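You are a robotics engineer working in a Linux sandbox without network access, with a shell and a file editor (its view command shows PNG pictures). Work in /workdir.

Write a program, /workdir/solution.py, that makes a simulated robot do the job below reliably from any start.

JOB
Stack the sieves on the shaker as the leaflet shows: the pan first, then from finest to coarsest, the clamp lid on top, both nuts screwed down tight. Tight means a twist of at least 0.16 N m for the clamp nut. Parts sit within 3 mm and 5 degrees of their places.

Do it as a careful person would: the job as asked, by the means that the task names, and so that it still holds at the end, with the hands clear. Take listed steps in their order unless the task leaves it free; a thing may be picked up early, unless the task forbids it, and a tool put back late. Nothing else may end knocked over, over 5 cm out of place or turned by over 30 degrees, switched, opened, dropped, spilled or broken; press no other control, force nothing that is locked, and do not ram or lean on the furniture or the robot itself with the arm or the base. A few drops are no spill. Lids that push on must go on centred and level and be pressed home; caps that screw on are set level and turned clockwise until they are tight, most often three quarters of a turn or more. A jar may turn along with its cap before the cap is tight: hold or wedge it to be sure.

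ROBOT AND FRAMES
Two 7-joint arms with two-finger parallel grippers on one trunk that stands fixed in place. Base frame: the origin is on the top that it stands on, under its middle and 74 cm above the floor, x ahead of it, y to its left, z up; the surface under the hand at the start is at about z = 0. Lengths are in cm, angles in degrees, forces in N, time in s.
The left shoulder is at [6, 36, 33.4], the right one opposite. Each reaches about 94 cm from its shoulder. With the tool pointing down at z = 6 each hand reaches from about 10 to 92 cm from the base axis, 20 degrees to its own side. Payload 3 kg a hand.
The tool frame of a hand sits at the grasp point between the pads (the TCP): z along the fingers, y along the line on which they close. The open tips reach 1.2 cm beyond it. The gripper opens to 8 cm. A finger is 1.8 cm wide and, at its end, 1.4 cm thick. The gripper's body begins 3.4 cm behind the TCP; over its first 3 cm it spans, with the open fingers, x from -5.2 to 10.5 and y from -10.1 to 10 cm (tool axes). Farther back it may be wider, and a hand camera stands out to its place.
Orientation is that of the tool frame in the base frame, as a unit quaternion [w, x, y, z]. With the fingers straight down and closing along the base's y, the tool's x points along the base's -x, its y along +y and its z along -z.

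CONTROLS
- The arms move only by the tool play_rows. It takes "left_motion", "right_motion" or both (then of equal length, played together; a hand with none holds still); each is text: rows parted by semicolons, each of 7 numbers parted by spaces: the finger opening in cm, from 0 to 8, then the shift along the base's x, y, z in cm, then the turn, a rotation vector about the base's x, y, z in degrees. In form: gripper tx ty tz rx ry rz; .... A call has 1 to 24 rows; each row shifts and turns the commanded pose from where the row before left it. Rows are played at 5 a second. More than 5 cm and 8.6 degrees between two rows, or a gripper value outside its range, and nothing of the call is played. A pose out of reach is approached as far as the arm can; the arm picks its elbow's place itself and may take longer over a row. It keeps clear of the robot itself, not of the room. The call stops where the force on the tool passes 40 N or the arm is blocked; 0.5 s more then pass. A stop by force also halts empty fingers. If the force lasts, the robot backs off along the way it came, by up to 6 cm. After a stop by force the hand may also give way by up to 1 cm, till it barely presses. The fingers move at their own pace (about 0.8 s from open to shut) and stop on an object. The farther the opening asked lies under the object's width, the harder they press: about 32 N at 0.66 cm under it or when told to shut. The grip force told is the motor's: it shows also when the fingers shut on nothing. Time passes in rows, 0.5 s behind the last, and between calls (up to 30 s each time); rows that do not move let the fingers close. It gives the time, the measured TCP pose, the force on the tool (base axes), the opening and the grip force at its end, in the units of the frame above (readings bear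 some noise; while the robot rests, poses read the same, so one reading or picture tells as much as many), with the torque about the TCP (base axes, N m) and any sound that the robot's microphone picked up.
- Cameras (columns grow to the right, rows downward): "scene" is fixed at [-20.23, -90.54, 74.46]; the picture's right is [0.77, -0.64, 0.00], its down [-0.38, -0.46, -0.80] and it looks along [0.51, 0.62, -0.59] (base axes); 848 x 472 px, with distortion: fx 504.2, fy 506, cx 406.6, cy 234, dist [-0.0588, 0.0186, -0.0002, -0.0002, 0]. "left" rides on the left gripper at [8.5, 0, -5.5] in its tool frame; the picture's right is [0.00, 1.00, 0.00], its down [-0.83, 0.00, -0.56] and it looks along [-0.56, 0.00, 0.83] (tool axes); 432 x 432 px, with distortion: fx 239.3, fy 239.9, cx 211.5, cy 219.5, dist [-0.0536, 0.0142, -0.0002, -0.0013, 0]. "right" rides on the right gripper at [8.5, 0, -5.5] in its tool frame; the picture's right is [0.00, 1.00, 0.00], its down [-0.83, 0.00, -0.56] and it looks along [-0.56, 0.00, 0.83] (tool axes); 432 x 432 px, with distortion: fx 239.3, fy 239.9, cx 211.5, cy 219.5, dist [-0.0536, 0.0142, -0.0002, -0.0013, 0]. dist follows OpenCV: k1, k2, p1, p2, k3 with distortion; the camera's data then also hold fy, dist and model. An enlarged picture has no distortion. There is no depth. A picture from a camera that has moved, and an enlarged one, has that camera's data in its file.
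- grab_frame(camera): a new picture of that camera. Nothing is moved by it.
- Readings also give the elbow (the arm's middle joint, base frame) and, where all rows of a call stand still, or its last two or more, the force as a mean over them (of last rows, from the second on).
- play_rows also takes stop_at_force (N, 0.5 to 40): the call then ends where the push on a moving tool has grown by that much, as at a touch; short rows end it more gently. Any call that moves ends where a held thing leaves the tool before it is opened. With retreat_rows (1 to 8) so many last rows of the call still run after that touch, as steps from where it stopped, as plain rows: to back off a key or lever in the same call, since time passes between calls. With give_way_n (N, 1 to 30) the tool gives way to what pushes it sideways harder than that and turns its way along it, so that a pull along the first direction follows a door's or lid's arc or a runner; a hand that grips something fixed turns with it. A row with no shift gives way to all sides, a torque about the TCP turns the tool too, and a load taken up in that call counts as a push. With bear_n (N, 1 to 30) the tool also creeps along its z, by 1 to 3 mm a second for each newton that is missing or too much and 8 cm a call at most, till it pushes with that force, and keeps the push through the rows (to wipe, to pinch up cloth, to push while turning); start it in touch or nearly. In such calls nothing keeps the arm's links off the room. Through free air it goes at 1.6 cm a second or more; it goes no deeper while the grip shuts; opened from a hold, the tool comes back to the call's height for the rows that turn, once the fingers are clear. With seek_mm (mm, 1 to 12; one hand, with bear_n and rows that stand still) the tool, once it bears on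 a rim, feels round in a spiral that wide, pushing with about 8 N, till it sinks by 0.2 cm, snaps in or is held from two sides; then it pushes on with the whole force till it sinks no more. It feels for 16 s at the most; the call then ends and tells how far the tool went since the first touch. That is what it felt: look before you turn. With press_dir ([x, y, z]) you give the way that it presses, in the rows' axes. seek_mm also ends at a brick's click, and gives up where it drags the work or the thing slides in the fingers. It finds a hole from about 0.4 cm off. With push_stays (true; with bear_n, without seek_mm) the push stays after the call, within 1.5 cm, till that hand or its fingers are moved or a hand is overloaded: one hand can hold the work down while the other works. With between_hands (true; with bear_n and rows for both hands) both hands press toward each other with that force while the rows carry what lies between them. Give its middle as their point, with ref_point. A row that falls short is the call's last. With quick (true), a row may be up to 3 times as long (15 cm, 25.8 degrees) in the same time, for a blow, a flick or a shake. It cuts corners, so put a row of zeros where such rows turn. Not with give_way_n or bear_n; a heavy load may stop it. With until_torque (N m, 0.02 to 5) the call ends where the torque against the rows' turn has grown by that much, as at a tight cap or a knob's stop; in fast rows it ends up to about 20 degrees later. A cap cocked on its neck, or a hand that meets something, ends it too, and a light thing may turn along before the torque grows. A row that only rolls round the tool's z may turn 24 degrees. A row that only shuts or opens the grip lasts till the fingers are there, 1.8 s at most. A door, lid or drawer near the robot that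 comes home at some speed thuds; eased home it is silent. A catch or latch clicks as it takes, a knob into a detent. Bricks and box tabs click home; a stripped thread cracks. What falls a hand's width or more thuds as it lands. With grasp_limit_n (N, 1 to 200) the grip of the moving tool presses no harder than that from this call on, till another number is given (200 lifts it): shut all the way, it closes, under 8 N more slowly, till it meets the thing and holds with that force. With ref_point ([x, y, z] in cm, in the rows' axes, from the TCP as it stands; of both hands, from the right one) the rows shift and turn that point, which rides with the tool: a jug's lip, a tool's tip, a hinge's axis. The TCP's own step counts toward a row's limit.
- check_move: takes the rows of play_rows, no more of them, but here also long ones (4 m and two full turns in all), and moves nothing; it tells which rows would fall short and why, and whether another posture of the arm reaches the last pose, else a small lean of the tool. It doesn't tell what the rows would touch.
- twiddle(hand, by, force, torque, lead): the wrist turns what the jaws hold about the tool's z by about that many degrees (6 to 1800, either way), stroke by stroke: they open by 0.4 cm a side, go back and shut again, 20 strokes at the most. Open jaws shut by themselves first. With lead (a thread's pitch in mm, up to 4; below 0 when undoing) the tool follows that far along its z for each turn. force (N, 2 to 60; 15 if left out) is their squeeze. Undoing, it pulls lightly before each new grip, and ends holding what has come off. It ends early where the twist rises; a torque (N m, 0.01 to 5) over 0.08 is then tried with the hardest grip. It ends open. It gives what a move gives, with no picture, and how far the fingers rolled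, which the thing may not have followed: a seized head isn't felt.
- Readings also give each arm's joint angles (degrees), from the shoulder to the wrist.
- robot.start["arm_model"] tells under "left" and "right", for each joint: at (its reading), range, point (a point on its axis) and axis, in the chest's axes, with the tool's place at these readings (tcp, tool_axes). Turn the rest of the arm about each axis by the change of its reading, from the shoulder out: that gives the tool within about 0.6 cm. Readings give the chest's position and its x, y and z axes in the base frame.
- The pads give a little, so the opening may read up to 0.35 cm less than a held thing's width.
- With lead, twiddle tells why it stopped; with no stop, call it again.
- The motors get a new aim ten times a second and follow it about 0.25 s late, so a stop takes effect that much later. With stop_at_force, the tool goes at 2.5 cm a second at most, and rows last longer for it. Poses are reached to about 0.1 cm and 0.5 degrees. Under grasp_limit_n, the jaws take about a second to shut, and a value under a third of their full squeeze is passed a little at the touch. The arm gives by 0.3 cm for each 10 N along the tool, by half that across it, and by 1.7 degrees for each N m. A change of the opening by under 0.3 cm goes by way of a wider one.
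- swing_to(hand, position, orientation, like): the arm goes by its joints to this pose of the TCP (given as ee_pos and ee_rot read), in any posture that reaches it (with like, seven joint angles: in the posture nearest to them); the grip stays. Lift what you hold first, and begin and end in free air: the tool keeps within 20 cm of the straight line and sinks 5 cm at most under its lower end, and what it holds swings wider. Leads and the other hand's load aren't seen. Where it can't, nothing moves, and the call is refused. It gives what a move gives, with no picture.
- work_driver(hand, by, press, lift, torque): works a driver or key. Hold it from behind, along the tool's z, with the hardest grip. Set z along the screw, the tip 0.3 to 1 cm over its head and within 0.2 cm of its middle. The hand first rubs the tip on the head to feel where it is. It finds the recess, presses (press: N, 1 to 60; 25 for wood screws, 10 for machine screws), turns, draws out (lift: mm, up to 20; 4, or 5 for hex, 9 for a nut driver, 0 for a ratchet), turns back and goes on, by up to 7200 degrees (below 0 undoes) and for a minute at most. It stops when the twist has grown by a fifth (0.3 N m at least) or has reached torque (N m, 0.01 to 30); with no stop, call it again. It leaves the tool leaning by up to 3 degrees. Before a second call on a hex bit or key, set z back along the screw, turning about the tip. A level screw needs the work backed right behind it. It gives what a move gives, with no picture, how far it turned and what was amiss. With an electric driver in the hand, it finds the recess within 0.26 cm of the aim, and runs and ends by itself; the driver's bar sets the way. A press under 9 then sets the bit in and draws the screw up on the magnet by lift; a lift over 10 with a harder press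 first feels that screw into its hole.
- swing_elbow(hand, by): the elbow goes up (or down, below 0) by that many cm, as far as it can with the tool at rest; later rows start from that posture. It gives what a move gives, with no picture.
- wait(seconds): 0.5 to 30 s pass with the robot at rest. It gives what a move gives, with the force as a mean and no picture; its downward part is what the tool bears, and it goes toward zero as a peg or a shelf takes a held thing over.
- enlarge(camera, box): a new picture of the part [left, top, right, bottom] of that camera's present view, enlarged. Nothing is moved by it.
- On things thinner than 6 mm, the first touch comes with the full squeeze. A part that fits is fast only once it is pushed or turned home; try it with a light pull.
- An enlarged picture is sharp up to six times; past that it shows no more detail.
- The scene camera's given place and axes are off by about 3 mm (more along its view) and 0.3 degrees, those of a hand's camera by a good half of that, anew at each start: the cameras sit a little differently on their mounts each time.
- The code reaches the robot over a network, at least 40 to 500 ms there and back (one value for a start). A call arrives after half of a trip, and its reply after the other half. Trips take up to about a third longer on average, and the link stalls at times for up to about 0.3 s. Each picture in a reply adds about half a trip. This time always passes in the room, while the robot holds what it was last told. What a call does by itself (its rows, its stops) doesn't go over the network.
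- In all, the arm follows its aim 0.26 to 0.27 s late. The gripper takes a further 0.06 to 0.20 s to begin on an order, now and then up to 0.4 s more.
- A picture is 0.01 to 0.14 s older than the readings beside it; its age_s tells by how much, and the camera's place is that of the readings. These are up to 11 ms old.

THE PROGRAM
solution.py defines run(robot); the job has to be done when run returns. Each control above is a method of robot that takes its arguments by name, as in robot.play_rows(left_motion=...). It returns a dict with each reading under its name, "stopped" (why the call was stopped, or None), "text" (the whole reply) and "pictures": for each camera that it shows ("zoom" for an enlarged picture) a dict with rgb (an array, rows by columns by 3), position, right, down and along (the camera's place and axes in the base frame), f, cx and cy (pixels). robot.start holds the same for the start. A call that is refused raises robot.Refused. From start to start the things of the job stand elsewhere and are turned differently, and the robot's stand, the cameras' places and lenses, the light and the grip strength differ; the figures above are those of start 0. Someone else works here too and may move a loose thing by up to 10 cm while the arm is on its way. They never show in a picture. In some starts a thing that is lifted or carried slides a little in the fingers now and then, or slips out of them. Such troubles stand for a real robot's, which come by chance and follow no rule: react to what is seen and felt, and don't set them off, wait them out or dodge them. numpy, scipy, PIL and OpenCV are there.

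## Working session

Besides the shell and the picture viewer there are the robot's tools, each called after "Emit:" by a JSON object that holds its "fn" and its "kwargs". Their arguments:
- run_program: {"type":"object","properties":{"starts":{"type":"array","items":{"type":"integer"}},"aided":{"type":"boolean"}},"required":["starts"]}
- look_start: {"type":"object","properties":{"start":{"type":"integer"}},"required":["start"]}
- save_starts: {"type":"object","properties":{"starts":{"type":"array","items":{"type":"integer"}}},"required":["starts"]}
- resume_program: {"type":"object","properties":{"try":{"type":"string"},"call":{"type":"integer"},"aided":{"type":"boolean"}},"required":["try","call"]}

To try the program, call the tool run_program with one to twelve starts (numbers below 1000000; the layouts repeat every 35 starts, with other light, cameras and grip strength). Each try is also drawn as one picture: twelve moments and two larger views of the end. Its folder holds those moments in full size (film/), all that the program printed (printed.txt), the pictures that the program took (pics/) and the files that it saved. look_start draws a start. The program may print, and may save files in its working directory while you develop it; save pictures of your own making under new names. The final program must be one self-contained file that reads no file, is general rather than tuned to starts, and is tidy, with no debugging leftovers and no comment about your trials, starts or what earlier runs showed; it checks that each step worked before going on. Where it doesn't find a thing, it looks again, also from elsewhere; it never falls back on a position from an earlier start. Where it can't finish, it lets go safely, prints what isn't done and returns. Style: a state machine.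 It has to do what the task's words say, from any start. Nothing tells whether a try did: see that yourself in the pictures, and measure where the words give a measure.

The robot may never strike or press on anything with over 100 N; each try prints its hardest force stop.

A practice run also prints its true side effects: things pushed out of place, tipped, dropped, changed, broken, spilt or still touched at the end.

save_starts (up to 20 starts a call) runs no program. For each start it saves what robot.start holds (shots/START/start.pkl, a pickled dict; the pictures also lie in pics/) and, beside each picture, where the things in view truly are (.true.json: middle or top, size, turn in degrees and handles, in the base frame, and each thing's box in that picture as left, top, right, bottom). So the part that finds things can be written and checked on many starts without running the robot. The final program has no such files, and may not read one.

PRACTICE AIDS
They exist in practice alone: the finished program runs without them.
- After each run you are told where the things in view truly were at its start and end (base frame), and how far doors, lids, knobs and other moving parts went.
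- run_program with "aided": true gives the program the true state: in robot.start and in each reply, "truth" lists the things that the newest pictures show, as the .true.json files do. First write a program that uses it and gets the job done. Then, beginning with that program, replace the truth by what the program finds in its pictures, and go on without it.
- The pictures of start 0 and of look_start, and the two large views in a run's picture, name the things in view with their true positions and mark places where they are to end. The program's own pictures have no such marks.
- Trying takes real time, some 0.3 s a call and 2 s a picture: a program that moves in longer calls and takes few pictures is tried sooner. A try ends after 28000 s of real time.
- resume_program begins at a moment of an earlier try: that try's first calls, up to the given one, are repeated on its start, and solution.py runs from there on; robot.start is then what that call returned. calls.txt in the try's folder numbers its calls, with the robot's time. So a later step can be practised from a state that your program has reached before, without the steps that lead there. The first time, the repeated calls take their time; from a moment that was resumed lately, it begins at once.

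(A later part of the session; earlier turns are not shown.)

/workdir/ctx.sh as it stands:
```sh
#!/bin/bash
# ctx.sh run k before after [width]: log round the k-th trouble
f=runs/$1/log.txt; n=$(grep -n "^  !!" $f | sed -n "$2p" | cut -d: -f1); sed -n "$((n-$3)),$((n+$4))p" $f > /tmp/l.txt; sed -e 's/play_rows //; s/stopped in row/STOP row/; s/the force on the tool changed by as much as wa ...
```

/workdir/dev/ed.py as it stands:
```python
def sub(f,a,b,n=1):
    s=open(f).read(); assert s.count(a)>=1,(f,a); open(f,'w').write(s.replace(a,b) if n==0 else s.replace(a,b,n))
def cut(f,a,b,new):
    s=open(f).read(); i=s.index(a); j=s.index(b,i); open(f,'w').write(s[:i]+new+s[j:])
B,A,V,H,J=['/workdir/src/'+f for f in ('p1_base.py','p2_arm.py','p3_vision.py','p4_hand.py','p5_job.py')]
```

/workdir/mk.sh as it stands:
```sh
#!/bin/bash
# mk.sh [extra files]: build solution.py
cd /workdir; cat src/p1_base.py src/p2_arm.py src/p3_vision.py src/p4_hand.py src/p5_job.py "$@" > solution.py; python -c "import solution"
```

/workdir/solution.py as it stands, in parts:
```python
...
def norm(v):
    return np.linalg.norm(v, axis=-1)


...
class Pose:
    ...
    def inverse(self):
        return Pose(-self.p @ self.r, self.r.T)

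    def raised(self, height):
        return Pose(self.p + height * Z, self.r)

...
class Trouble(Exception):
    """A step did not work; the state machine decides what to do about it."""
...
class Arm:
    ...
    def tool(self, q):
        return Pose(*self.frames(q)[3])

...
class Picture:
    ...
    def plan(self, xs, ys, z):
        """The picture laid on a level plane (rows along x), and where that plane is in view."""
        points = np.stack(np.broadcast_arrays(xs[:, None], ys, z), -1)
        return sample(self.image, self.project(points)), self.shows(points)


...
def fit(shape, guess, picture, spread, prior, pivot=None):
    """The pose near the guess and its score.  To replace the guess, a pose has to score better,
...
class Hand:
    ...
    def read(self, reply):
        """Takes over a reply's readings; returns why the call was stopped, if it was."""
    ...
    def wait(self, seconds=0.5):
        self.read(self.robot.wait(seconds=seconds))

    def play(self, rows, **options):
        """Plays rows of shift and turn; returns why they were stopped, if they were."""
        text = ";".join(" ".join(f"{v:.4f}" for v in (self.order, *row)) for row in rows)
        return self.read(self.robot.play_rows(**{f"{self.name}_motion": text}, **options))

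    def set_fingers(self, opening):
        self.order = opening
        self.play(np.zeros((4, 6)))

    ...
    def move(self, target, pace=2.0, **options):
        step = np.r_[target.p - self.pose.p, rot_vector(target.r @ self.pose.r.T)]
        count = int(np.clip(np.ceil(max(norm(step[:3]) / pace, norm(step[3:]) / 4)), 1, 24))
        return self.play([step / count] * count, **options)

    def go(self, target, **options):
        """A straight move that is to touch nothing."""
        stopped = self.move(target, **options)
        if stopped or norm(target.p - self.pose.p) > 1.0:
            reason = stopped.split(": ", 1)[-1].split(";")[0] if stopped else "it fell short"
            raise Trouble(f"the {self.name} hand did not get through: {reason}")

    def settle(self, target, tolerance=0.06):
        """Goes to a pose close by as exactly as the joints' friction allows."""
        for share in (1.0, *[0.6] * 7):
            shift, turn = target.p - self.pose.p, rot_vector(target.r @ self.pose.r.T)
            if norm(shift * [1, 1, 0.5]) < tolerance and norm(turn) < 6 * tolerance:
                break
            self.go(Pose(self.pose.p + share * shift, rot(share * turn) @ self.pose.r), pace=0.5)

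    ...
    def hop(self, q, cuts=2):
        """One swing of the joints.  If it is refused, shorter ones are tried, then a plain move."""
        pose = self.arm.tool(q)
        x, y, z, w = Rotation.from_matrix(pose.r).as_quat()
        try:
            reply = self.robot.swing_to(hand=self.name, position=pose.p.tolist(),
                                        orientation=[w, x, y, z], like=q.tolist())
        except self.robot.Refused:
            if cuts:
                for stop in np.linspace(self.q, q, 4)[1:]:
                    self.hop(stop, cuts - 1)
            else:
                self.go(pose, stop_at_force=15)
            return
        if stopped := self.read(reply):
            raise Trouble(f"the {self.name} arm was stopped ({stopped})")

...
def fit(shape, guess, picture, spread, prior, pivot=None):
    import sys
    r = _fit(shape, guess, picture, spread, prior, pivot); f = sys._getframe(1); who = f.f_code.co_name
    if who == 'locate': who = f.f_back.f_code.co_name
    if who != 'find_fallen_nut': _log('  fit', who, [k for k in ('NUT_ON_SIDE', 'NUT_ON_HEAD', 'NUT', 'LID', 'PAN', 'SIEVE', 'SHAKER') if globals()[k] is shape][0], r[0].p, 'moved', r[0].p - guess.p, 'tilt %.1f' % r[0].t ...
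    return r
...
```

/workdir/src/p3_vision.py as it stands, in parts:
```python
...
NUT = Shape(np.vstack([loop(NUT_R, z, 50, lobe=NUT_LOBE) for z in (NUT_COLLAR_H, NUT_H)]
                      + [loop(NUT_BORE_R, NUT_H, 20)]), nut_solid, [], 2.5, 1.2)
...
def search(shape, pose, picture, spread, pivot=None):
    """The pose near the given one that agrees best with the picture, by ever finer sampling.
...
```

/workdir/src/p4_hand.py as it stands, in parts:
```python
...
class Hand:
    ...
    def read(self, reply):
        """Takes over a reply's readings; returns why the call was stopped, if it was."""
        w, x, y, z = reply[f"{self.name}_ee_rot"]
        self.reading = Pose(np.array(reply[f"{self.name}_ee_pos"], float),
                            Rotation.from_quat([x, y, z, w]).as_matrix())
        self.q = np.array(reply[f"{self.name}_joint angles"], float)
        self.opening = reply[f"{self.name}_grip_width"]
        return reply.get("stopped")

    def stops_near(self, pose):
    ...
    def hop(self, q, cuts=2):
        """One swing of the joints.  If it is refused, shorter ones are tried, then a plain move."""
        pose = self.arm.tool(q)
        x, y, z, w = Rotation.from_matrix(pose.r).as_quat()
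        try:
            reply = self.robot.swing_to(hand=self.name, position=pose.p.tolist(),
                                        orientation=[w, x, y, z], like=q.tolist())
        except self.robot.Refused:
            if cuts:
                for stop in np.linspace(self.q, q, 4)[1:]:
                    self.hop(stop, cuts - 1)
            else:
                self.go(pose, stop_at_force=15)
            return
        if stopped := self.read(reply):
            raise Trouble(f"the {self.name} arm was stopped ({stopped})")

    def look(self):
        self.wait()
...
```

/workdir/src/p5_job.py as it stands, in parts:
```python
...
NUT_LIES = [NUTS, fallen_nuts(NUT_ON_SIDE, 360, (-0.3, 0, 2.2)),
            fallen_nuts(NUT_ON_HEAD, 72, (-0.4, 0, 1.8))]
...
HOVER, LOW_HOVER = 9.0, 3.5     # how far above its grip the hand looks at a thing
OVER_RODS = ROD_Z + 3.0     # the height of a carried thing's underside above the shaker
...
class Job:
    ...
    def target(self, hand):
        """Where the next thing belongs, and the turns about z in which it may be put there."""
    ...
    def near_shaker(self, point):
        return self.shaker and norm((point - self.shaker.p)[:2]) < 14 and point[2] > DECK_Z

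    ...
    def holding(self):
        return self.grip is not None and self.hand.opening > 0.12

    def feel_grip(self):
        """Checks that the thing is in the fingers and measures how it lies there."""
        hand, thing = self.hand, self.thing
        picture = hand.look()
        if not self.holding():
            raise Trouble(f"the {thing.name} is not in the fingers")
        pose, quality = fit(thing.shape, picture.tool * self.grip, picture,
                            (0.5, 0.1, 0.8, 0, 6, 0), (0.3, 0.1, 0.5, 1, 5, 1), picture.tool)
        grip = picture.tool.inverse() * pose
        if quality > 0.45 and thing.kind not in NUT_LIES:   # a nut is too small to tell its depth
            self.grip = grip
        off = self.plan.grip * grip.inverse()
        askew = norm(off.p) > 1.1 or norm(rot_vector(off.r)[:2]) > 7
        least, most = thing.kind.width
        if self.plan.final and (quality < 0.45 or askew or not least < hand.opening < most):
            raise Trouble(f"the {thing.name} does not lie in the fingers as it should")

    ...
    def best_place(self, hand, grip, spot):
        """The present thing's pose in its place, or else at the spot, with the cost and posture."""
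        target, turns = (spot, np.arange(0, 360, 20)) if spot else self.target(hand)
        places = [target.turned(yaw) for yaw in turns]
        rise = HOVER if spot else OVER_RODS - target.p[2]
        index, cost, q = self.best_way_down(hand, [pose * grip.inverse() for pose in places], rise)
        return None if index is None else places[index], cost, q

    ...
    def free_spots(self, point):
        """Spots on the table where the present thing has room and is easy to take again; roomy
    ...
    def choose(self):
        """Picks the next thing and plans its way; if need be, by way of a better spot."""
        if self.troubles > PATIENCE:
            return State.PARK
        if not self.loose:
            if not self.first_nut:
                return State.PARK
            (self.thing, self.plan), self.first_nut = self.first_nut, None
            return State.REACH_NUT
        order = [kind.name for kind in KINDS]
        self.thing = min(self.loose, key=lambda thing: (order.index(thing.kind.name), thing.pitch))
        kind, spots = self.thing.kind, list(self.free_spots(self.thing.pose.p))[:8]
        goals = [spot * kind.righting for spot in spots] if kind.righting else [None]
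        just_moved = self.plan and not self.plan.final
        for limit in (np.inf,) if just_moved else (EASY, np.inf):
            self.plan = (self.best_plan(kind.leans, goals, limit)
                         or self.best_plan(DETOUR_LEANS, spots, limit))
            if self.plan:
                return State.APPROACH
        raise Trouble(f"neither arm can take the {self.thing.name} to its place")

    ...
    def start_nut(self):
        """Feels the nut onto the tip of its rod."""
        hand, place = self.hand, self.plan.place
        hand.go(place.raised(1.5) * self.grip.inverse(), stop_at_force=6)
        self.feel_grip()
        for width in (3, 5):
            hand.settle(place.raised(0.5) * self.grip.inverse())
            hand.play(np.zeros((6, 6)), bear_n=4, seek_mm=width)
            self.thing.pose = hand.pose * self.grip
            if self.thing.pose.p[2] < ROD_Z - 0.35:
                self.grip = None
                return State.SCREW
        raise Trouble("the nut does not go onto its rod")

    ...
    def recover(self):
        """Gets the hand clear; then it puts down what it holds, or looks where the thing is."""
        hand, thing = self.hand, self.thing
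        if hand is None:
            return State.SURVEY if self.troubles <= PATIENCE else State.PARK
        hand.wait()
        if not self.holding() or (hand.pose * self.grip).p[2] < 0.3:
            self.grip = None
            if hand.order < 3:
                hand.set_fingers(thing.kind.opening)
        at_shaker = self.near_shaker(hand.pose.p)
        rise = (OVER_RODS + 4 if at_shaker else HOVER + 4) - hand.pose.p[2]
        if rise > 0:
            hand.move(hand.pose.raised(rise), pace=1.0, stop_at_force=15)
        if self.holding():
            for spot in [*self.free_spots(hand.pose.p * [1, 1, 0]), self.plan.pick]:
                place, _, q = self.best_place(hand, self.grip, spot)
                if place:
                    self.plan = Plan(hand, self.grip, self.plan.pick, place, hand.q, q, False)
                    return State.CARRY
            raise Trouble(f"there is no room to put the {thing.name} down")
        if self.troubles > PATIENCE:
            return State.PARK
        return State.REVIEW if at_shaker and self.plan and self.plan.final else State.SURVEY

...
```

```bash
cd /workdir && ./ctx.sh 042_start39 1 32 26 300
```

```text
 grip [-0.73 -5.07 2.6 ] [0.04 2.76 0.03] w 0.3 score 0
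 #194 240s l p[40.04,10.79,12.07] F[-0.1,-0.9,-1.4] T[0.03,-0.08,-0.02] w0.3 q[40,9,0,141,-17,46,-26]   err [-0.06 0.1 -0.06] [ 0.1 -0.01 0.03]
 #195 240s l p[40.18,10.71,12.15] F[-0.2,0.3,-1.4] T[0.01,-0.06,-0.03] w0.3 q[40,9,0,141,-17,46,-27]   err [ 0.11 -0.02 0.05] [-0.11 -0.03 0.09]
 #196 241s l p[40.06,10.68,12.12] F[0.8,-0.4,-2.3] T[0.02,-0.04,0.04] w0.3 q[40,9,0,141,-17,46,-26]   err [-0.07 -0.02 -0.02] [ 0.13 0.01 -0.01]
 #197 243s l {'F': 5} p[40.1,10.73,11.28] F[-0.5,-0.1,-1.8] T[-0.01,-0.02,0.0] w0.3 q[40,10,0,141,-17,45,-26]   err [0. 0.04 0. ] [-0.07 -0.01 -0.05]
 fit feel_grip SIEVE [35.02 10.04 8.6 ] moved [0. 0. 0.] tilt 0.1 yaw -80 q 0.68
 grip [-0.73 -5.07 2.6 ] [0.04 2.76 0.03] w 0.3 score 0
 #200 246s l {'F': 4} p[40.1,10.72,11.17] F[0.0,-0.3,-0.5] T[0.08,0.03,-0.01] w0.3 q[40,10,0,141,-18,45,-26] ["STOP row 3 : force  err [ 0.01 -0. 0.25] [-0.15 -0. -0.5 ]
RELEASE begins after call 200
 #201 248s l p[40.1,10.72,11.17] F[0.9,-0.2,-0.7] T[0.0,0.02,0.0] w3.0 q[40,10,0,141,-18,45,-26] 
 #202 250s l {'F': 6} p[40.1,10.67,14.18] F[0.1,-0.8,0.5] T[0.01,-0.01,-0.02] w3.0 q[40,6,1,141,-16,49,-28]   err [ 0. -0.05 0.01] [0. 0. 0.]
 #203 252s l p[40.02,10.66,30.98] F[-0.3,-0.4,-0.7] T[0.0,0.03,0.03] w3.0 q[39,-11,2,133,-12,74,-34]   err [-0.08 -0.01 0.09] [0. 0. 0.]
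CHECK begins after call 203
 #204 254s l p[40.03,10.66,30.96] F[0.4,0.7,0.2] T[0.02,0.0,-0.02] w7.95 q[39,-11,2,133,-12,74,-34] 
 fit see_seated SIEVE [35.01 10.05 8.34] moved [0. 0. 0.] tilt 0.1 yaw -80 q 0.85
CHOOSE begins after call 206
 plan sieve with wires 3.0 mm apart left grip [ 0. -5.12 2.9 ] pick [ 45.15 -10.47 0. ] r[ 0. 0. 135.] [ 54. 28. 1. 113. -1. 39. -170.] place [35.01 10.05 11.34] r[ -0.1 -0. -100.1] [ 38. -17. 0. 143. 0. 55. -62.] 2.6s
APPROACH begins after call 206
 #207 261s swing_to l p[41.5,-14.17,11.9] F[0.8,0.3,0.2] T[0.0,0.01,-0.02] w7.95 q[54,28,1,113,0,39,-170] 
 fit aim SIEVE [ 45.25 -10.48 0.11] moved [ 0.1 -0.02 0.11] tilt 0.1 yaw 135 q 0.91
 #210 266s l {'F': 8} p[41.72,-14.07,6.37] F[0.0,0.0,0.0] T[-0.01,0.02,0.02] w3.04 q[55,35,0,112,0,33,-171]   err [ 0.08 0.01 -0.02] [-0.04 0.01 -0.07]
 pick [ 45.23 -10.42 0. ] r[ 0. 0. 135.]
GRASP begins after call 210
 fit aim SIEVE [ 45.23 -10.42 0. ] moved [0. 0. 0.] tilt 0.0 yaw 135 q -0.03
 !! grasp Trouble('the sieve with wires 3.0 mm apart is not where it was')
 pick [ 45.23 -10.42 0. ] r[ 0. 0. 135.]
RECOVER begins after call 212
 #214 271s l {'F': 15} p[41.7,-14.1,12.97] F[0.0,0.0,-0.4] T[0.01,0.04,-0.02] w3.04 q[54,27,1,113,0,40,-170]   err [-0.02 -0.04 -0.01] [0. 0. 0.]
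SURVEY begins after call 214
 #215 274s l p[41.7,-14.1,12.95] F[-0.1,0.0,0.9] T[-0.02,0.0,0.0] w8.0 q[54,27,1,113,0,40,-170] 
 #216 277s swing_to l p[51.81,-0.78,28.35] F[0.4,0.4,-0.7] T[0.0,-0.01,-0.02] w8.0 q[33,18,4,100,5,76,-74] 
 #217 280s swing_to l p[51.21,15.6,45.99] F[0.6,0.4,0.6] T[-0.01,-0.01,0.01] w8.0 q[17,8,3,88,10,112,22] 
 fit identify PAN [22.71 29.89 0.02] moved [-0.23 0.2 0.02] tilt 0.1 yaw -0 q 0.93
 fit identify PAN [ 14.43 -12.25 -0.02] moved [-0.13 -0.27 -0.02] tilt 0.1 yaw -0 q 0.95
 fit identify PAN [ 39.42 -10.95 0.01] moved [-0.1 -0.22 0.01] tilt 0.1 yaw 0 q 0.94
 fit identify LID [43.3 38.95 -0.05] moved [ 0.08 0.1 -0.05] tilt 0.1 yaw 85 q 0.93
 fit identify NUT [ 34.74 -20.11 -0.03] moved [ 0.1 0.06 -0.03] tilt 0.1 yaw 21 q 0.89
 fit identify NUT [42.61 30.05 0. ] moved [0.04 0.1 0. ] tilt 0.0 yaw -10 q 0.35
 #226 287s swing_to l p[51.19,45.72,46.01] F[0.3,-0.4,-0.2] T[0.03,-0.04,0.0] w8.0 q[0,2,-10,94,-5,113,-11] 
 #229 292s swing_to l p[40.26,40.38,68.35] F[0.2,-0.2,0.1] T[0.01,0.0,-0.01] w8.0 q[2,-14,-6,77,-3,131,-5] 
 #230 293s swing_to l p[18.22,36.01,81.6] F[0.1,0.4,0.0] T[0.02,0.02,0.0] w8.0 q[0,-30,0,60,0,150,0] 
 #231 295s swing_to r p[41.85,-25.29,69.2] F[-0.6,0.0,-0.8] T[-0.02,0.01,-0.01] w8.01 q[12,-8,1,70,7,132,14] 
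 #232 297s swing_to r p[51.22,-8.46,46.03] F[-0.3,-1.0,-0.4] T[-0.01,0.04,-0.01] w8.01 q[26,13,0,81,14,113,28] 
 fit identify NUT [ 54.14 -41.33 -0.07] moved [ 0.12 0.02 -0.07] tilt 0.0 yaw 30 q 0.93
 #236 304s swing_to r p[51.3,-36.33,45.94] F[1.0,-0.9,-1.1] T[0.06,-0.02,-0.01] w8.01 q[-50,2,51,96,-1,113,1] 
 shaker [34.8 10.27 0. ] r[ 0. 0. -0.3] leaflet [56.1 16. 0. ] r[ 0. 0. -4.] [('pan',array([22.7 ,29.89, 0. ])),('pan',array([ 14.44,-12.25, 0. ])),('pan',array([ 39.41,-10.95, 0. ])),('lid',array([43.3 ,38.93, 0. ])),('nut',array([ 34.74,-20.09, 0. ])),('nut',array([ 54.13,-41.28, 0. ]))]
CALIBRATE begins after call 238
INSPECT begins after call 238
 #239 310s swing_to r p[38.57,-14.03,32.89] F[-0.2,1.3,-0.6] T[0.03,-0.04,0.02] w8.01 q[8,-10,26,127,2,90,4] 
 #240 312s swing_to r p[16.55,-8.99,21.69] F[0.3,-0.6,-0.3] T[0.0,-0.01,0.02] w8.01 q[64,-22,3,158,5,66,6] 
```

```bash
cd /workdir && python - <<'E'
import re,glob,numpy as np
rows=[]
for f in sorted(glob.glob('runs/04[12]*/log.txt')):
    st=None;seq=[]
    for l in open(f):
        m=re.match('([A-Z_]+) begins',l)
        if m:
            st=m.group(1)
            if st in('SCREW','RECOVER') and seq: rows.append((f[5:-8],seq,st,lastz)); seq=[]
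        m=re.match(r'  fit feel_grip NUT \[.*\] moved \[(.*)\] tilt ([\d.]+) yaw \S+ q ([\d.]+)',l)
        if m: seq.append('%s/%.0f/%s'%(m.group(1).split()[2],float(m.group(2)),m.group(3)))
        m=re.search(r"seek_mm.* p\[[-\d.]+, [-\d.]+, ([\d.]+)\].*\] (\[.*)?$",l)
        if m: lastz=(m.group(1),(m.group(2) or '')[:110])
for r in rows: print(r[0][4:],' '.join(r[1]),r[2][:3],r[3][0])
import collections
print(collections.Counter(re.sub(r'[\d.]+','#',r[3][1]) for r in rows))
E
```

```text
start13 0.08/1/0.73 0.1/0/0.85 0.07/0/0.89 0.07/0/0.90 SCR 25.07
start13 0.1/1/0.70 0.07/1/0.86 0.04/0/0.83 0.08/1/0.83 SCR 25.0
start18 -0.05/1/0.69 -0.09/1/0.88 -0.1/1/0.81 -0.1/1/0.84 SCR 25.02
start18 -0.06/1/0.69 -0.1/1/0.85 -0.09/1/0.86 -0.07/1/0.82 SCR 25.01
start19 0.02/1/0.79 0.03/0/0.86 0.01/0/0.88 0.02/0/0.91 SCR 25.01
start19 0.09/0/0.74 0.07/1/0.87 0.02/1/0.78 0.05/2/0.71 SCR 25.04
start25 0.02/0/0.75 0.01/1/0.90 0.03/0/0.85 0.1/1/0.70 0.14/2/0.84 0.08/1/0.86 0.09/0/0.85 SCR 25.0
start25 -0.02/1/0.61 -0./0/0.81 0.05/1/0.87 -0.01/1/0.67 -0.01/1/0.85 -0./1/0.81 -0.01/2/0.81 SCR 24.94
start26 -0.01/1/0.72 -0./1/0.78 0.01/1/0.88 -0.01/0/0.90 SCR 25.03
start26 0./1/0.77 0./1/0.89 -0.01/0/0.78 -0.03/0/0.71 SCR 25.0
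start29 0.06/2/0.70 0.01/2/0.86 -0.08/1/0.84 -0.08/1/0.84 SCR 25.08
start29 0.06/1/0.51 -0.03/1/0.59 0.28/5/0.36 REC 25.08
start29 -0.86/3/0.34 0.04/1/0.69 0.05/1/0.82 0.05/1/0.83 0.04/1/0.83 SCR 25.22
start3 -0.09/1/0.74 -0.02/2/0.80 -0.04/0/0.89 -0.04/0/0.85 SCR 25.07
start3 0.19/1/0.53 0.08/1/0.79 0.03/0/0.83 0.02/1/0.76 SCR 24.98
start30 0.08/0/0.70 0.07/0/0.82 0.11/1/0.80 0.08/2/0.74 0.07/1/0.84 0.04/0/0.82 0.03/0/0.81 SCR 25.03
start30 0.08/1/0.75 0.06/1/0.85 0.08/1/0.79 0.08/0/0.74 SCR 25.06
start31 0.08/0/0.61 0.06/0/0.81 0.07/0/0.82 0.05/1/0.79 0.05/1/0.85 -0.14/0/0.89 -0.15/1/0.87 SCR 25.16
start31 -0./0/0.67 0.01/0/0.89 0.02/1/0.81 0.01/0/0.78 SCR 25.17
start32 0.02/1/0.63 0.07/0/0.83 0.08/1/0.83 0.05/1/0.68 0.05/1/0.85 0.01/0/0.81 0.01/0/0.88 SCR 25.04
start32 0.03/0/0.77 0.03/0/0.91 0.01/0/0.81 0./0/0.81 SCR 24.97
start33 -0.06/0/0.76 -0.06/0/0.82 -0.03/2/0.79 -0.04/1/0.88 SCR 25.04
start33 -0.12/1/0.64 -0.06/1/0.81 -0.17/1/0.80 -0.07/2/0.77 SCR 25.07
start34 -0.04/1/0.73 -0.08/1/0.86 -0.07/0/0.79 -0.09/0/0.79 SCR 25.1
start34 -0.08/1/0.68 -0.02/1/0.82 -0.27/1/0.89 -0.28/1/0.84 SCR 25.26
start35 -0.01/0/0.72 -0.01/0/0.91 0./1/0.87 -0.06/0/0.83 SCR 25.08
start35 -0.03/1/0.71 0.04/1/0.90 0.02/1/0.85 0.02/0/0.78 SCR 25.04
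start39 0.07/0/0.74 0.09/0/0.91 0.06/0/0.85 0.06/0/0.82 SCR 24.99
start39 -0./1/0.68 -0.04/1/0.83 -0.55/1/0.86 -0.56/1/0.80 REC 25.64
start39 -0.02/0/0.80 -0.02/1/0.90 -0.06/0/0.82 -0.05/0/0.78 SCR 25.36
start40 0.13/2/0.67 0.12/1/0.80 0.09/1/0.82 0.07/1/0.76 SCR 25.02
start40 -0.04/0/0.72 -0.04/1/0.84 -0.03/1/0.81 -0.05/1/0.75 SCR 25.07
start41 0./0/0.70 -1.11/17/0.80 REC 25.07
start41 -1.08/16/0.80 0./0/0.58 0.05/2/0.89 0.07/0/0.71 0.08/1/0.72 SCR 25.05
start41 0.05/0/0.84 -0.31/0/0.83 -0.26/1/0.89 -0.04/0/0.58 0.04/1/0.83 0./1/0.79 0.01/0/0.78 SCR 25.08
start43 0.05/1/0.59 0.05/1/0.85 -0./0/0.83 0.01/0/0.87 SCR 25.01
start43 0.02/0/0.73 0.03/1/0.84 0./0/0.79 0./0/0.74 SCR 24.98
start44 0.01/1/0.64 -0.02/1/0.78 -0.04/1/0.81 -0.04/0/0.83 SCR 25.15
start44 0.03/2/0.63 0.01/2/0.85 -0./2/0.82 -0./2/0.81 SCR 25.14
start45 0.35/3/0.78 -0.07/0/0.80 -0.02/1/0.87 -0.04/1/0.86 SCR 25.07
start45 0.05/0/0.65 0.02/1/0.78 0.02/1/0.83 0.03/1/0.84 SCR 25.04
start47 0.02/0/0.60 0.06/1/0.84 0.1/2/0.78 0.09/1/0.74 SCR 25.04
start47 0.01/1/0.74 0.01/1/0.92 -0.03/1/0.80 -0.03/0/0.74 SCR 25.08
start52 -0.03/1/0.77 -0.02/1/0.83 0./0/0.89 -0.01/0/0.91 SCR 25.02
start52 -0.03/0/0.79 0./0/0.84 0.02/0/0.89 0.03/0/0.85 SCR 25.03
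start58 0./0/0.61 -0.11/1/0.79 0./0/0.83 0./0/0.80 SCR 25.06
start58 -0.07/2/0.74 -0.15/1/0.85 -0.15/1/0.79 -0.15/1/0.72 SCR 25.01
start63 -0.06/0/0.75 0./0/0.86 0./0/0.88 0.1/0/0.79 0./0/0.82 0./0/0.81 -0.09/2/0.63 0.04/2/0.84 0.01/1/0.82 0.02/1/0.83 SCR 25.06
start63 0.03/2/0.65 0.02/1/0.81 -0.03/0/0.80 -0.05/0/0.71 SCR 25.02
Counter({"['the right tool went since the first touch: [#, -#, -#]', 'stopped in row # (right hand): it sank an": 11, "['the right tool went since the first touch: [-#, -#, -#]', 'stopped in row # (right hand): it sank a": 5, "['the right tool went since the first touch: [#, #, #]', 'stopped in row # (right hand): it sank and bea": 5, "['the right tool went since the first touch: [-#, #, -#]', 'stopped in row # (right hand): it sank and": 3, "['the right tool went since the first touch: [-#, #, -#]', 'stopped in row # (right hand): it sank an": 3, "['the left tool went since the first touch: [-#, #, -#]', 'stopped in row # (left hand): it sank and ": 2, "['the right tool went since the first touch: [#, #, -#]', 'stopped in row # (right hand): it sank and": 2, "['the right tool went since the first touch: [#, -#, -#]', 'stopped in row # (right hand): it sank and": 2, "['the right tool went since the first touch: [#, #, -#]', 'stopped in row # (right hand): it sank and b": 2, "['the left tool went since the first touch: [-#, -#, -#]', 'stopped in row # (left hand): it sank and ": 1, "['the left tool went since the first touch: [#, #, -#]', 'stopped in row # (left hand): it sank and be": 1, "['the right tool went since the first touch: [#, #, -#]', 'stopped in row # (right hand): it sank and ": 1, "['the right tool went since the first touch: [-#, -#, #]', 'stopped in row # (right hand): it sank an": 1, "['the right tool went since the first touch: [-#,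 -#, #]', 'stopped in row # (right hand): it sank and": 1, "['the left tool went since the first touch: [-#, #, #]', 'stopped in row # (left hand): it sank and bea": 1, "['the right tool went since the first touch: [#, -#, -#]', 'head pan, tilt: [#, #]', 'stopped i": 1, "['the right tool went since the first touch: [#, #, -#]', 'head pan, tilt: [#, #]', 'stopped in ": 1, "['the right tool went since the first touch: [-#, -#, -#]', 'stopped in row # (right hand): it sank an": 1, "['the left tool went since the first touch: [#, #, #]', 'stopped in row # (left hand): it sank and bears": 1, "['the left tool went since the first touch: [#, -#, -#]', 'head pan, tilt: [#, #]', 'stopped in r": 1, "['the right tool went since the first touch: [#, #, -#]', 'head pan, tilt: [#, #]', 'stopped in r": 1, "['the right tool went since the first touch: [#, #, #]']": 1, "['the left tool went since the first touch: [#, -#, #]', 'stopped in row # (left hand): it sank and be": 1})
```

```bash
cd /workdir && ./ctx.sh 042_start39 2 14 22 330; grep -n "seek_mm" runs/042_start39/log.txt | cut -c1-520; cat runs/042_start39/printed.txt | cut -c1-200
```

```text
 #491 820s r p[35.04,1.08,26.41] F[-0.6,0.0,-0.9] T[-0.02,-0.01,0.0] w3.54 q[52,-8,0,138,0,50,-26]   err [ 0.01 -0.04 0. ] [-0.12 0.05 0.14]
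 #492 821s r p[34.99,1.17,26.4] F[0.1,0.3,-0.3] T[-0.01,-0.04,0.03] w3.54 q[52,-8,0,139,1,49,-26]   err [-0.04 0.05 -0.01] [ 0.33 -0.33 -0.35]
 #493 822s r p[35.11,1.19,26.35] F[1.5,0.6,0.0] T[-0.01,-0.02,0.02] w3.54 q[51,-8,0,138,0,50,-26]   err [ 0.1 0.04 -0.05] [-0.45 0.37 -0.15]
 #494 823s r p[35.02,1.14,26.5] F[0.1,0.5,-0.6] T[0.03,0.01,-0.02] w3.54 q[52,-8,0,139,1,49,-26]   err [-0.04 -0.02 0.12] [ 0.47 -0.33 0.33]
 #495 823s r p[35.01,1.16,26.33] F[0.9,-0.2,-0.2] T[-0.04,-0.01,0.01] w3.54 q[51,-8,0,138,0,50,-26]   err [-0.02 0.02 -0.11] [-0.34 0.17 -0.18]
 #496 827s r {'bear_n': 4,'seek_mm': 3} p[34.84,1.31,25.6] F[0.1,1.2,-0.6] T[-0.1,-0.03,0.03] w3.54 q[51,-7,1,139,1,48,-26] ['the right tool went since the first touch: [-0.18,0.14,-0.71]','STOP row 6 : it sank and bears again,or is held from two sides; the commanded pose is now the measured one']
 #497 828s r p[35.03,1.11,26.45] F[-0.2,0.4,0.3] T[-0.03,0.01,0.02] w3.54 q[51,-8,1,138,1,50,-26]   err [ 0. -0.03 0.05] [-0.04 0.06 -0.09]
 #498 833s r {'bear_n': 4,'seek_mm': 5} p[34.83,1.27,25.64] F[-0.8,0.0,0.4] T[0.03,-0.03,0.04] w3.54 q[51,-7,1,139,1,48,-26] ['the right tool went since the first touch: [-0.18,0.17,-0.72]','STOP row 6 : it sank and bears again,or is held from two sides; the commanded pose is now the measured one']
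 !! start_nut Trouble('the nut does not go onto its rod')
RECOVER begins after call 498
 #500 835s r {'F': 15} p[34.83,1.27,25.64] F[0.2,-0.9,0.1] T[0.0,0.0,0.02] w3.54 q[51,-7,1,139,1,48,-26] ["STOP row 2 : force  err [ 0. 0. -5.28] [0. 0. 0.]
CARRY begins after call 500
 #501 836s swing_to r p[34.82,1.25,25.63] F[1.4,-0.1,-0.9] T[-0.04,0.02,-0.02] w3.55 q[51,-7,1,139,0,48,-28] ['stopped : the force on the tool passed its limit at 44 N (the readings are from after the stop); the commanded pose is now the measured one']
 !! carry Trouble('the right arm was stopped (stopped : the force on the tool passed its limit at 44 N (the readings are from after the stop); the commanded pose is now the measured one)')
RECOVER begins after call 501
 #503 838s r {'F': 15} p[34.82,1.25,25.63] F[0.9,0.1,-0.6] T[-0.05,-0.01,0.04] w3.55 q[51,-7,1,139,0,48,-28] ["STOP row 2 : force  err [ 0. 0. -5.29] [0.01 0.16 0. ]
CARRY begins after call 503
 #504 840s swing_to r p[34.86,1.37,25.67] F[-2.1,-1.4,0.0] T[0.0,0.02,-0.02] w3.61 q[51,-8,1,140,1,47,-27] ['stopped : the force on the tool passed its limit at 43 N (the readings are from after the stop); the commanded pose is now the measured one']
 !! carry Trouble('the right arm was stopped (stopped : the force on the tool passed its limit at 43 N (the readings are from after the stop); the commanded pose is now the measured one)')
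RECOVER begins after call 504
 #506 842s r {'F': 15} p[34.87,1.34,25.82] F[-0.8,-0.3,-1.3] T[-0.02,-0.02,0.0] w3.53 q[51,-8,2,140,1,47,-27] ["STOP row 2 : force  err [ 0.01 -0.03 -5.1 ] [ 0.07 -0.09 -0. ]
CARRY begins after call 506
 #507 843s swing_to r p[38.94,1.03,28.64] F[1.3,-0.9,1.6] T[0.03,0.09,0.01] w0.0 q[49,-9,0,138,-3,43,-40] ['heard: thud','stopped : the held thing left the tool; the commanded pose is now the measured one']
 !! carry Trouble('the right arm was stopped (stopped : the held thing left the tool; the commanded pose is now the measured one)')
RECOVER begins after call 507
 #509 847s r p[38.84,1.07,28.62] F[-0.9,0.0,-0.6] T[0.02,-0.01,0.02] w5.57 q[49,-9,0,138,-2,43,-40] 
 #510 848s r {'F': 15} p[38.91,1.07,30.97] F[-0.3,-0.3,0.0] T[-0.02,-0.02,-0.01] w5.57 q[49,-11,0,137,-2,47,-40]   err [0.07 0. 0.05] [-0.01 -0.01 0.16]

522:   #443 591s play_rows l {'bear_n': 4, 'seek_mm': 3} p[35.0, 18.83, 24.99] F[-0.8, -1.2, 0.1] T[0.02, 0.03, -0.04] w3.73 q[30, -32, 1, 162, 1, 49, -50] ['the left tool went since the first touch: [-0.01, 0.0, 0.0]', 'stopped in row 6 (left hand): it sank and bears again, or is held from two sides; the commanded pose is now the measured one']
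594:   #496 827s play_rows r {'bear_n': 4, 'seek_mm': 3} p[34.84, 1.31, 25.6] F[0.1, 1.2, -0.6] T[-0.1, -0.03, 0.03] w3.54 q[51, -7, 1, 139, 1, 48, -26] ['the right tool went since the first touch: [-0.18, 0.14, -0.71]', 'stopped in row 6 (right hand): it sank and bears again, or is held from two sides; the commanded pose is now the measured one']
597:   #498 833s play_rows r {'bear_n': 4, 'seek_mm': 5} p[34.83, 1.27, 25.64] F[-0.8, 0.0, 0.4] T[0.03, -0.03, 0.04] w3.54 q[51, -7, 1, 139, 1, 48, -26] ['the right tool went since the first touch: [-0.18, 0.17, -0.72]', 'stopped in row 6 (right hand): it sank and bears again, or is held from two sides; the commanded pose is now the measured one']
680:   #560 923s play_rows r {'bear_n': 4, 'seek_mm': 3} p[34.81, 1.25, 25.36] F[-0.8, 0.8, 0.4] T[0.0, -0.06, 0.05] w3.55 q[49, -7, 3, 139, 0, 48, -26] ['the right tool went since the first touch: [-0.2, 0.09, -0.71]', 'stopped in row 6 (right hand): it sank and bears again, or is held from two sides; the commanded pose is now the measured one']
GRASP: the sieve with wires 3.0 mm apart is not where it was
START_NUT: the nut does not go onto its rod
CARRY: the right arm was stopped (stopped (right hand): the force on the tool passed its limit at 44 N (the readings are from after the stop); the commanded pose is now the measured one)
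CARRY: the right arm was stopped (stopped (right hand): the force on the tool passed its limit at 43 N (the readings are from after the stop); the commanded pose is now the measured one)
CARRY: the right arm was stopped (stopped (right hand): the held thing left the tool; the commanded pose is now the measured one)
The stack is built and clamped.
```

```bash
cd /workdir && python - <<'E'
exec(open('dev/ed.py').read())
cut(H,'''        stopped = self.move(target, **options)
''','    def settle(','''        stopped = self.move(target, **options)
        if stopped or norm(target.p - self.pose.p) > 1.0:
            self.give_up(stopped or "it fell short")

    def give_up(self, reason):
        self.stops.append(self.pose)
        reason = reason.split(": ", 1)[-1].split(";")[0]
        raise Trouble(f"the {self.name} hand did not get through: {reason}")

''')
sub(H,'''            raise Trouble(f"the {self.name} arm was stopped ({stopped})")''','''            self.give_up(stopped)''')
cut(J,'''        pose, quality = fit(thing.shape, picture.tool * self.grip, picture,''','''        askew = ''','''        expected = picture.tool * self.grip
        pose, quality = fit(thing.shape, expected, picture,
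                            (0.5, 0.1, 0.8, 0, 6, 0), (0.3, 0.1, 0.5, 1, 5, 1), picture.tool)
        off = self.plan.grip * pose.inverse() * picture.tool
        if thing.kind in NUT_LIES:      # a nut is too small to tell more than how far it has sunk
            pose = expected.raised(pose.p[2] - expected.p[2])
        if quality > 0.45:
            self.grip = picture.tool.inverse() * pose
''')
sub(J,'''            hand.play(np.zeros((6, 6)), bear_n=4, seek_mm=width)
''','''            hand.play(np.zeros((6, 6)), bear_n=4, seek_mm=width)
            self.feel_grip()
''')
cut(J,'''        hand.wait()
        if not self.holding() or''','''                place, _, q = self.best_place(hand, self.grip, spot)''','''        hand.wait()
        at_shaker = self.near_shaker(hand.pose.p)
        clear = hand.pose.raised(max(0, (OVER_RODS if at_shaker else HOVER) + 4 - hand.pose.p[2]))
        lifted = self.holding() and (hand.pose * self.grip).p[2] > 0.3
        if not lifted or hand.move(clear, pace=1.0, stop_at_force=10) and at_shaker:
            self.grip = None            # it is gone, still on the table, or caught on a rod
            if hand.order < 3:
                hand.set_fingers(thing.kind.opening)
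            hand.move(clear, pace=1.0, stop_at_force=15)
        if self.holding():
            for spot in itertools.chain(self.free_spots(hand.pose.p * [1, 1, 0]), [self.plan.pick]):
''')
sub(J,'''list(self.free_spots(self.thing.pose.p))[:8]''','''list(itertools.islice(self.free_spots(self.thing.pose.p), 8))''')
E
sed -n '/def recover/,/def review/p' src/p5_job.py; ./mk.sh; awk 'length>100{print FILENAME": "FNR}' solution.py
```

```text
    def recover(self):
        """Gets the hand clear; then it puts down what it holds, or looks where the thing is."""
        hand, thing = self.hand, self.thing
        if hand is None:
            return State.SURVEY if self.troubles <= PATIENCE else State.PARK
        hand.wait()
        at_shaker = self.near_shaker(hand.pose.p)
        clear = hand.pose.raised(max(0, (OVER_RODS if at_shaker else HOVER) + 4 - hand.pose.p[2]))
        lifted = self.holding() and (hand.pose * self.grip).p[2] > 0.3
        if not lifted or hand.move(clear, pace=1.0, stop_at_force=10) and at_shaker:
            self.grip = None            # it is gone, still on the table, or caught on a rod
            if hand.order < 3:
                hand.set_fingers(thing.kind.opening)
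            hand.move(clear, pace=1.0, stop_at_force=15)
        if self.holding():
            for spot in itertools.chain(self.free_spots(hand.pose.p * [1, 1, 0]), [self.plan.pick]):
                place, _, q = self.best_place(hand, self.grip, spot)
                if place:
                    self.plan = Plan(hand, self.grip, self.plan.pick, place, hand.q, q, False)
                    return State.CARRY
            raise Trouble(f"there is no room to put the {thing.name} down")
        if self.troubles > PATIENCE:
            return State.PARK
        return State.REVIEW if at_shaker and self.plan and self.plan.final else State.SURVEY

    def review(self):
```

```bash
cd /workdir && python - <<'E'
exec(open('dev/ed.py').read())
sub(J,'''        if not lifted or hand.move(clear, pace=1.0, stop_at_force=10) and at_shaker:
''','''        caught = lifted and hand.move(clear, pace=1.0, stop_at_force=15) and at_shaker
        if caught or not lifted:
''')
sub(H,'''        return reply.get("stopped")
''','''        self.touched = "leant on" in reply.get("text", "")
        return reply.get("stopped")
''')
cut(H,'''        stopped = self.move(target, **options)
''','    def settle(','''        self.confirm(self.move(target, **options))
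        self.confirm("it fell short" if norm(target.p - self.pose.p) > 1.0 else None)

    def confirm(self, stopped):
        """Raises Trouble if the last move was stopped or the arm touched something in it."""
        if stopped or self.touched:
            self.stops.append(self.pose)
            reason = (stopped or "the arm touched something").split(": ", 1)[-1].split(";")[0]
            raise Trouble(f"the {self.name} hand did not get through: {reason}")

''')
sub(H,'''            return
        if stopped := self.read(reply):
            self.give_up(stopped)
''','''        else:
            self.confirm(self.read(reply))
''')
E
sed -n '/def go/,/def look/p' src/p4_hand.py; ./mk.sh dev/debug.py && rm -f log.txt; cp -r src /tmp/src_043
```

```text
    def go(self, target, **options):
        """A straight move that is to touch nothing."""
        self.confirm(self.move(target, **options))
        self.confirm("it fell short" if norm(target.p - self.pose.p) > 1.0 else None)

    def confirm(self, stopped):
        """Raises Trouble if the last move was stopped or the arm touched something in it."""
        if stopped or self.touched:
            self.stops.append(self.pose)
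            reason = (stopped or "the arm touched something").split(": ", 1)[-1].split(";")[0]
            raise Trouble(f"the {self.name} hand did not get through: {reason}")

    def settle(self, target, tolerance=0.06):
        """Goes to a pose close by as exactly as the joints' friction allows."""
        for share in (1.0, *[0.6] * 7):
            shift, turn = target.p - self.pose.p, rot_vector(target.r @ self.pose.r.T)
            if norm(shift * [1, 1, 0.5]) < tolerance and norm(turn) < 6 * tolerance:
                break
            self.go(Pose(self.pose.p + share * shift, rot(share * turn) @ self.pose.r), pace=0.5)

    def swing(self, goal, obstacles, load=()):
        """Goes to a posture, round the obstacles; load holds balls that cover what it carries."""
        carrying = len(load) > 0
        extra = [*finger_balls(self.opening), *load]
        path = self.arm.route(self.q, goal, obstacles, extra, CARRY_TILT if carrying else 180)
        if path is None:
            raise Trouble(f"the {self.name} arm finds no free way")
        for start, end in zip(path, path[1:]):
            for q in self.arm.legs(start, end, 2.5 if carrying else 12):
                self.hop(q)

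    def hop(self, q, cuts=2):
        """One swing of the joints.  If it is refused, shorter ones are tried, then a plain move."""
        pose = self.arm.tool(q)
        x, y, z, w = Rotation.from_matrix(pose.r).as_quat()
        try:
            reply = self.robot.swing_to(hand=self.name, position=pose.p.tolist(),
                                        orientation=[w, x, y, z], like=q.tolist())
        except self.robot.Refused:
            if cuts:
                for stop in np.linspace(self.q, q, 4)[1:]:
                    self.hop(stop, cuts - 1)
            else:
                self.go(pose, stop_at_force=15)
        else:
            self.confirm(self.read(reply))

    def look(self):
```

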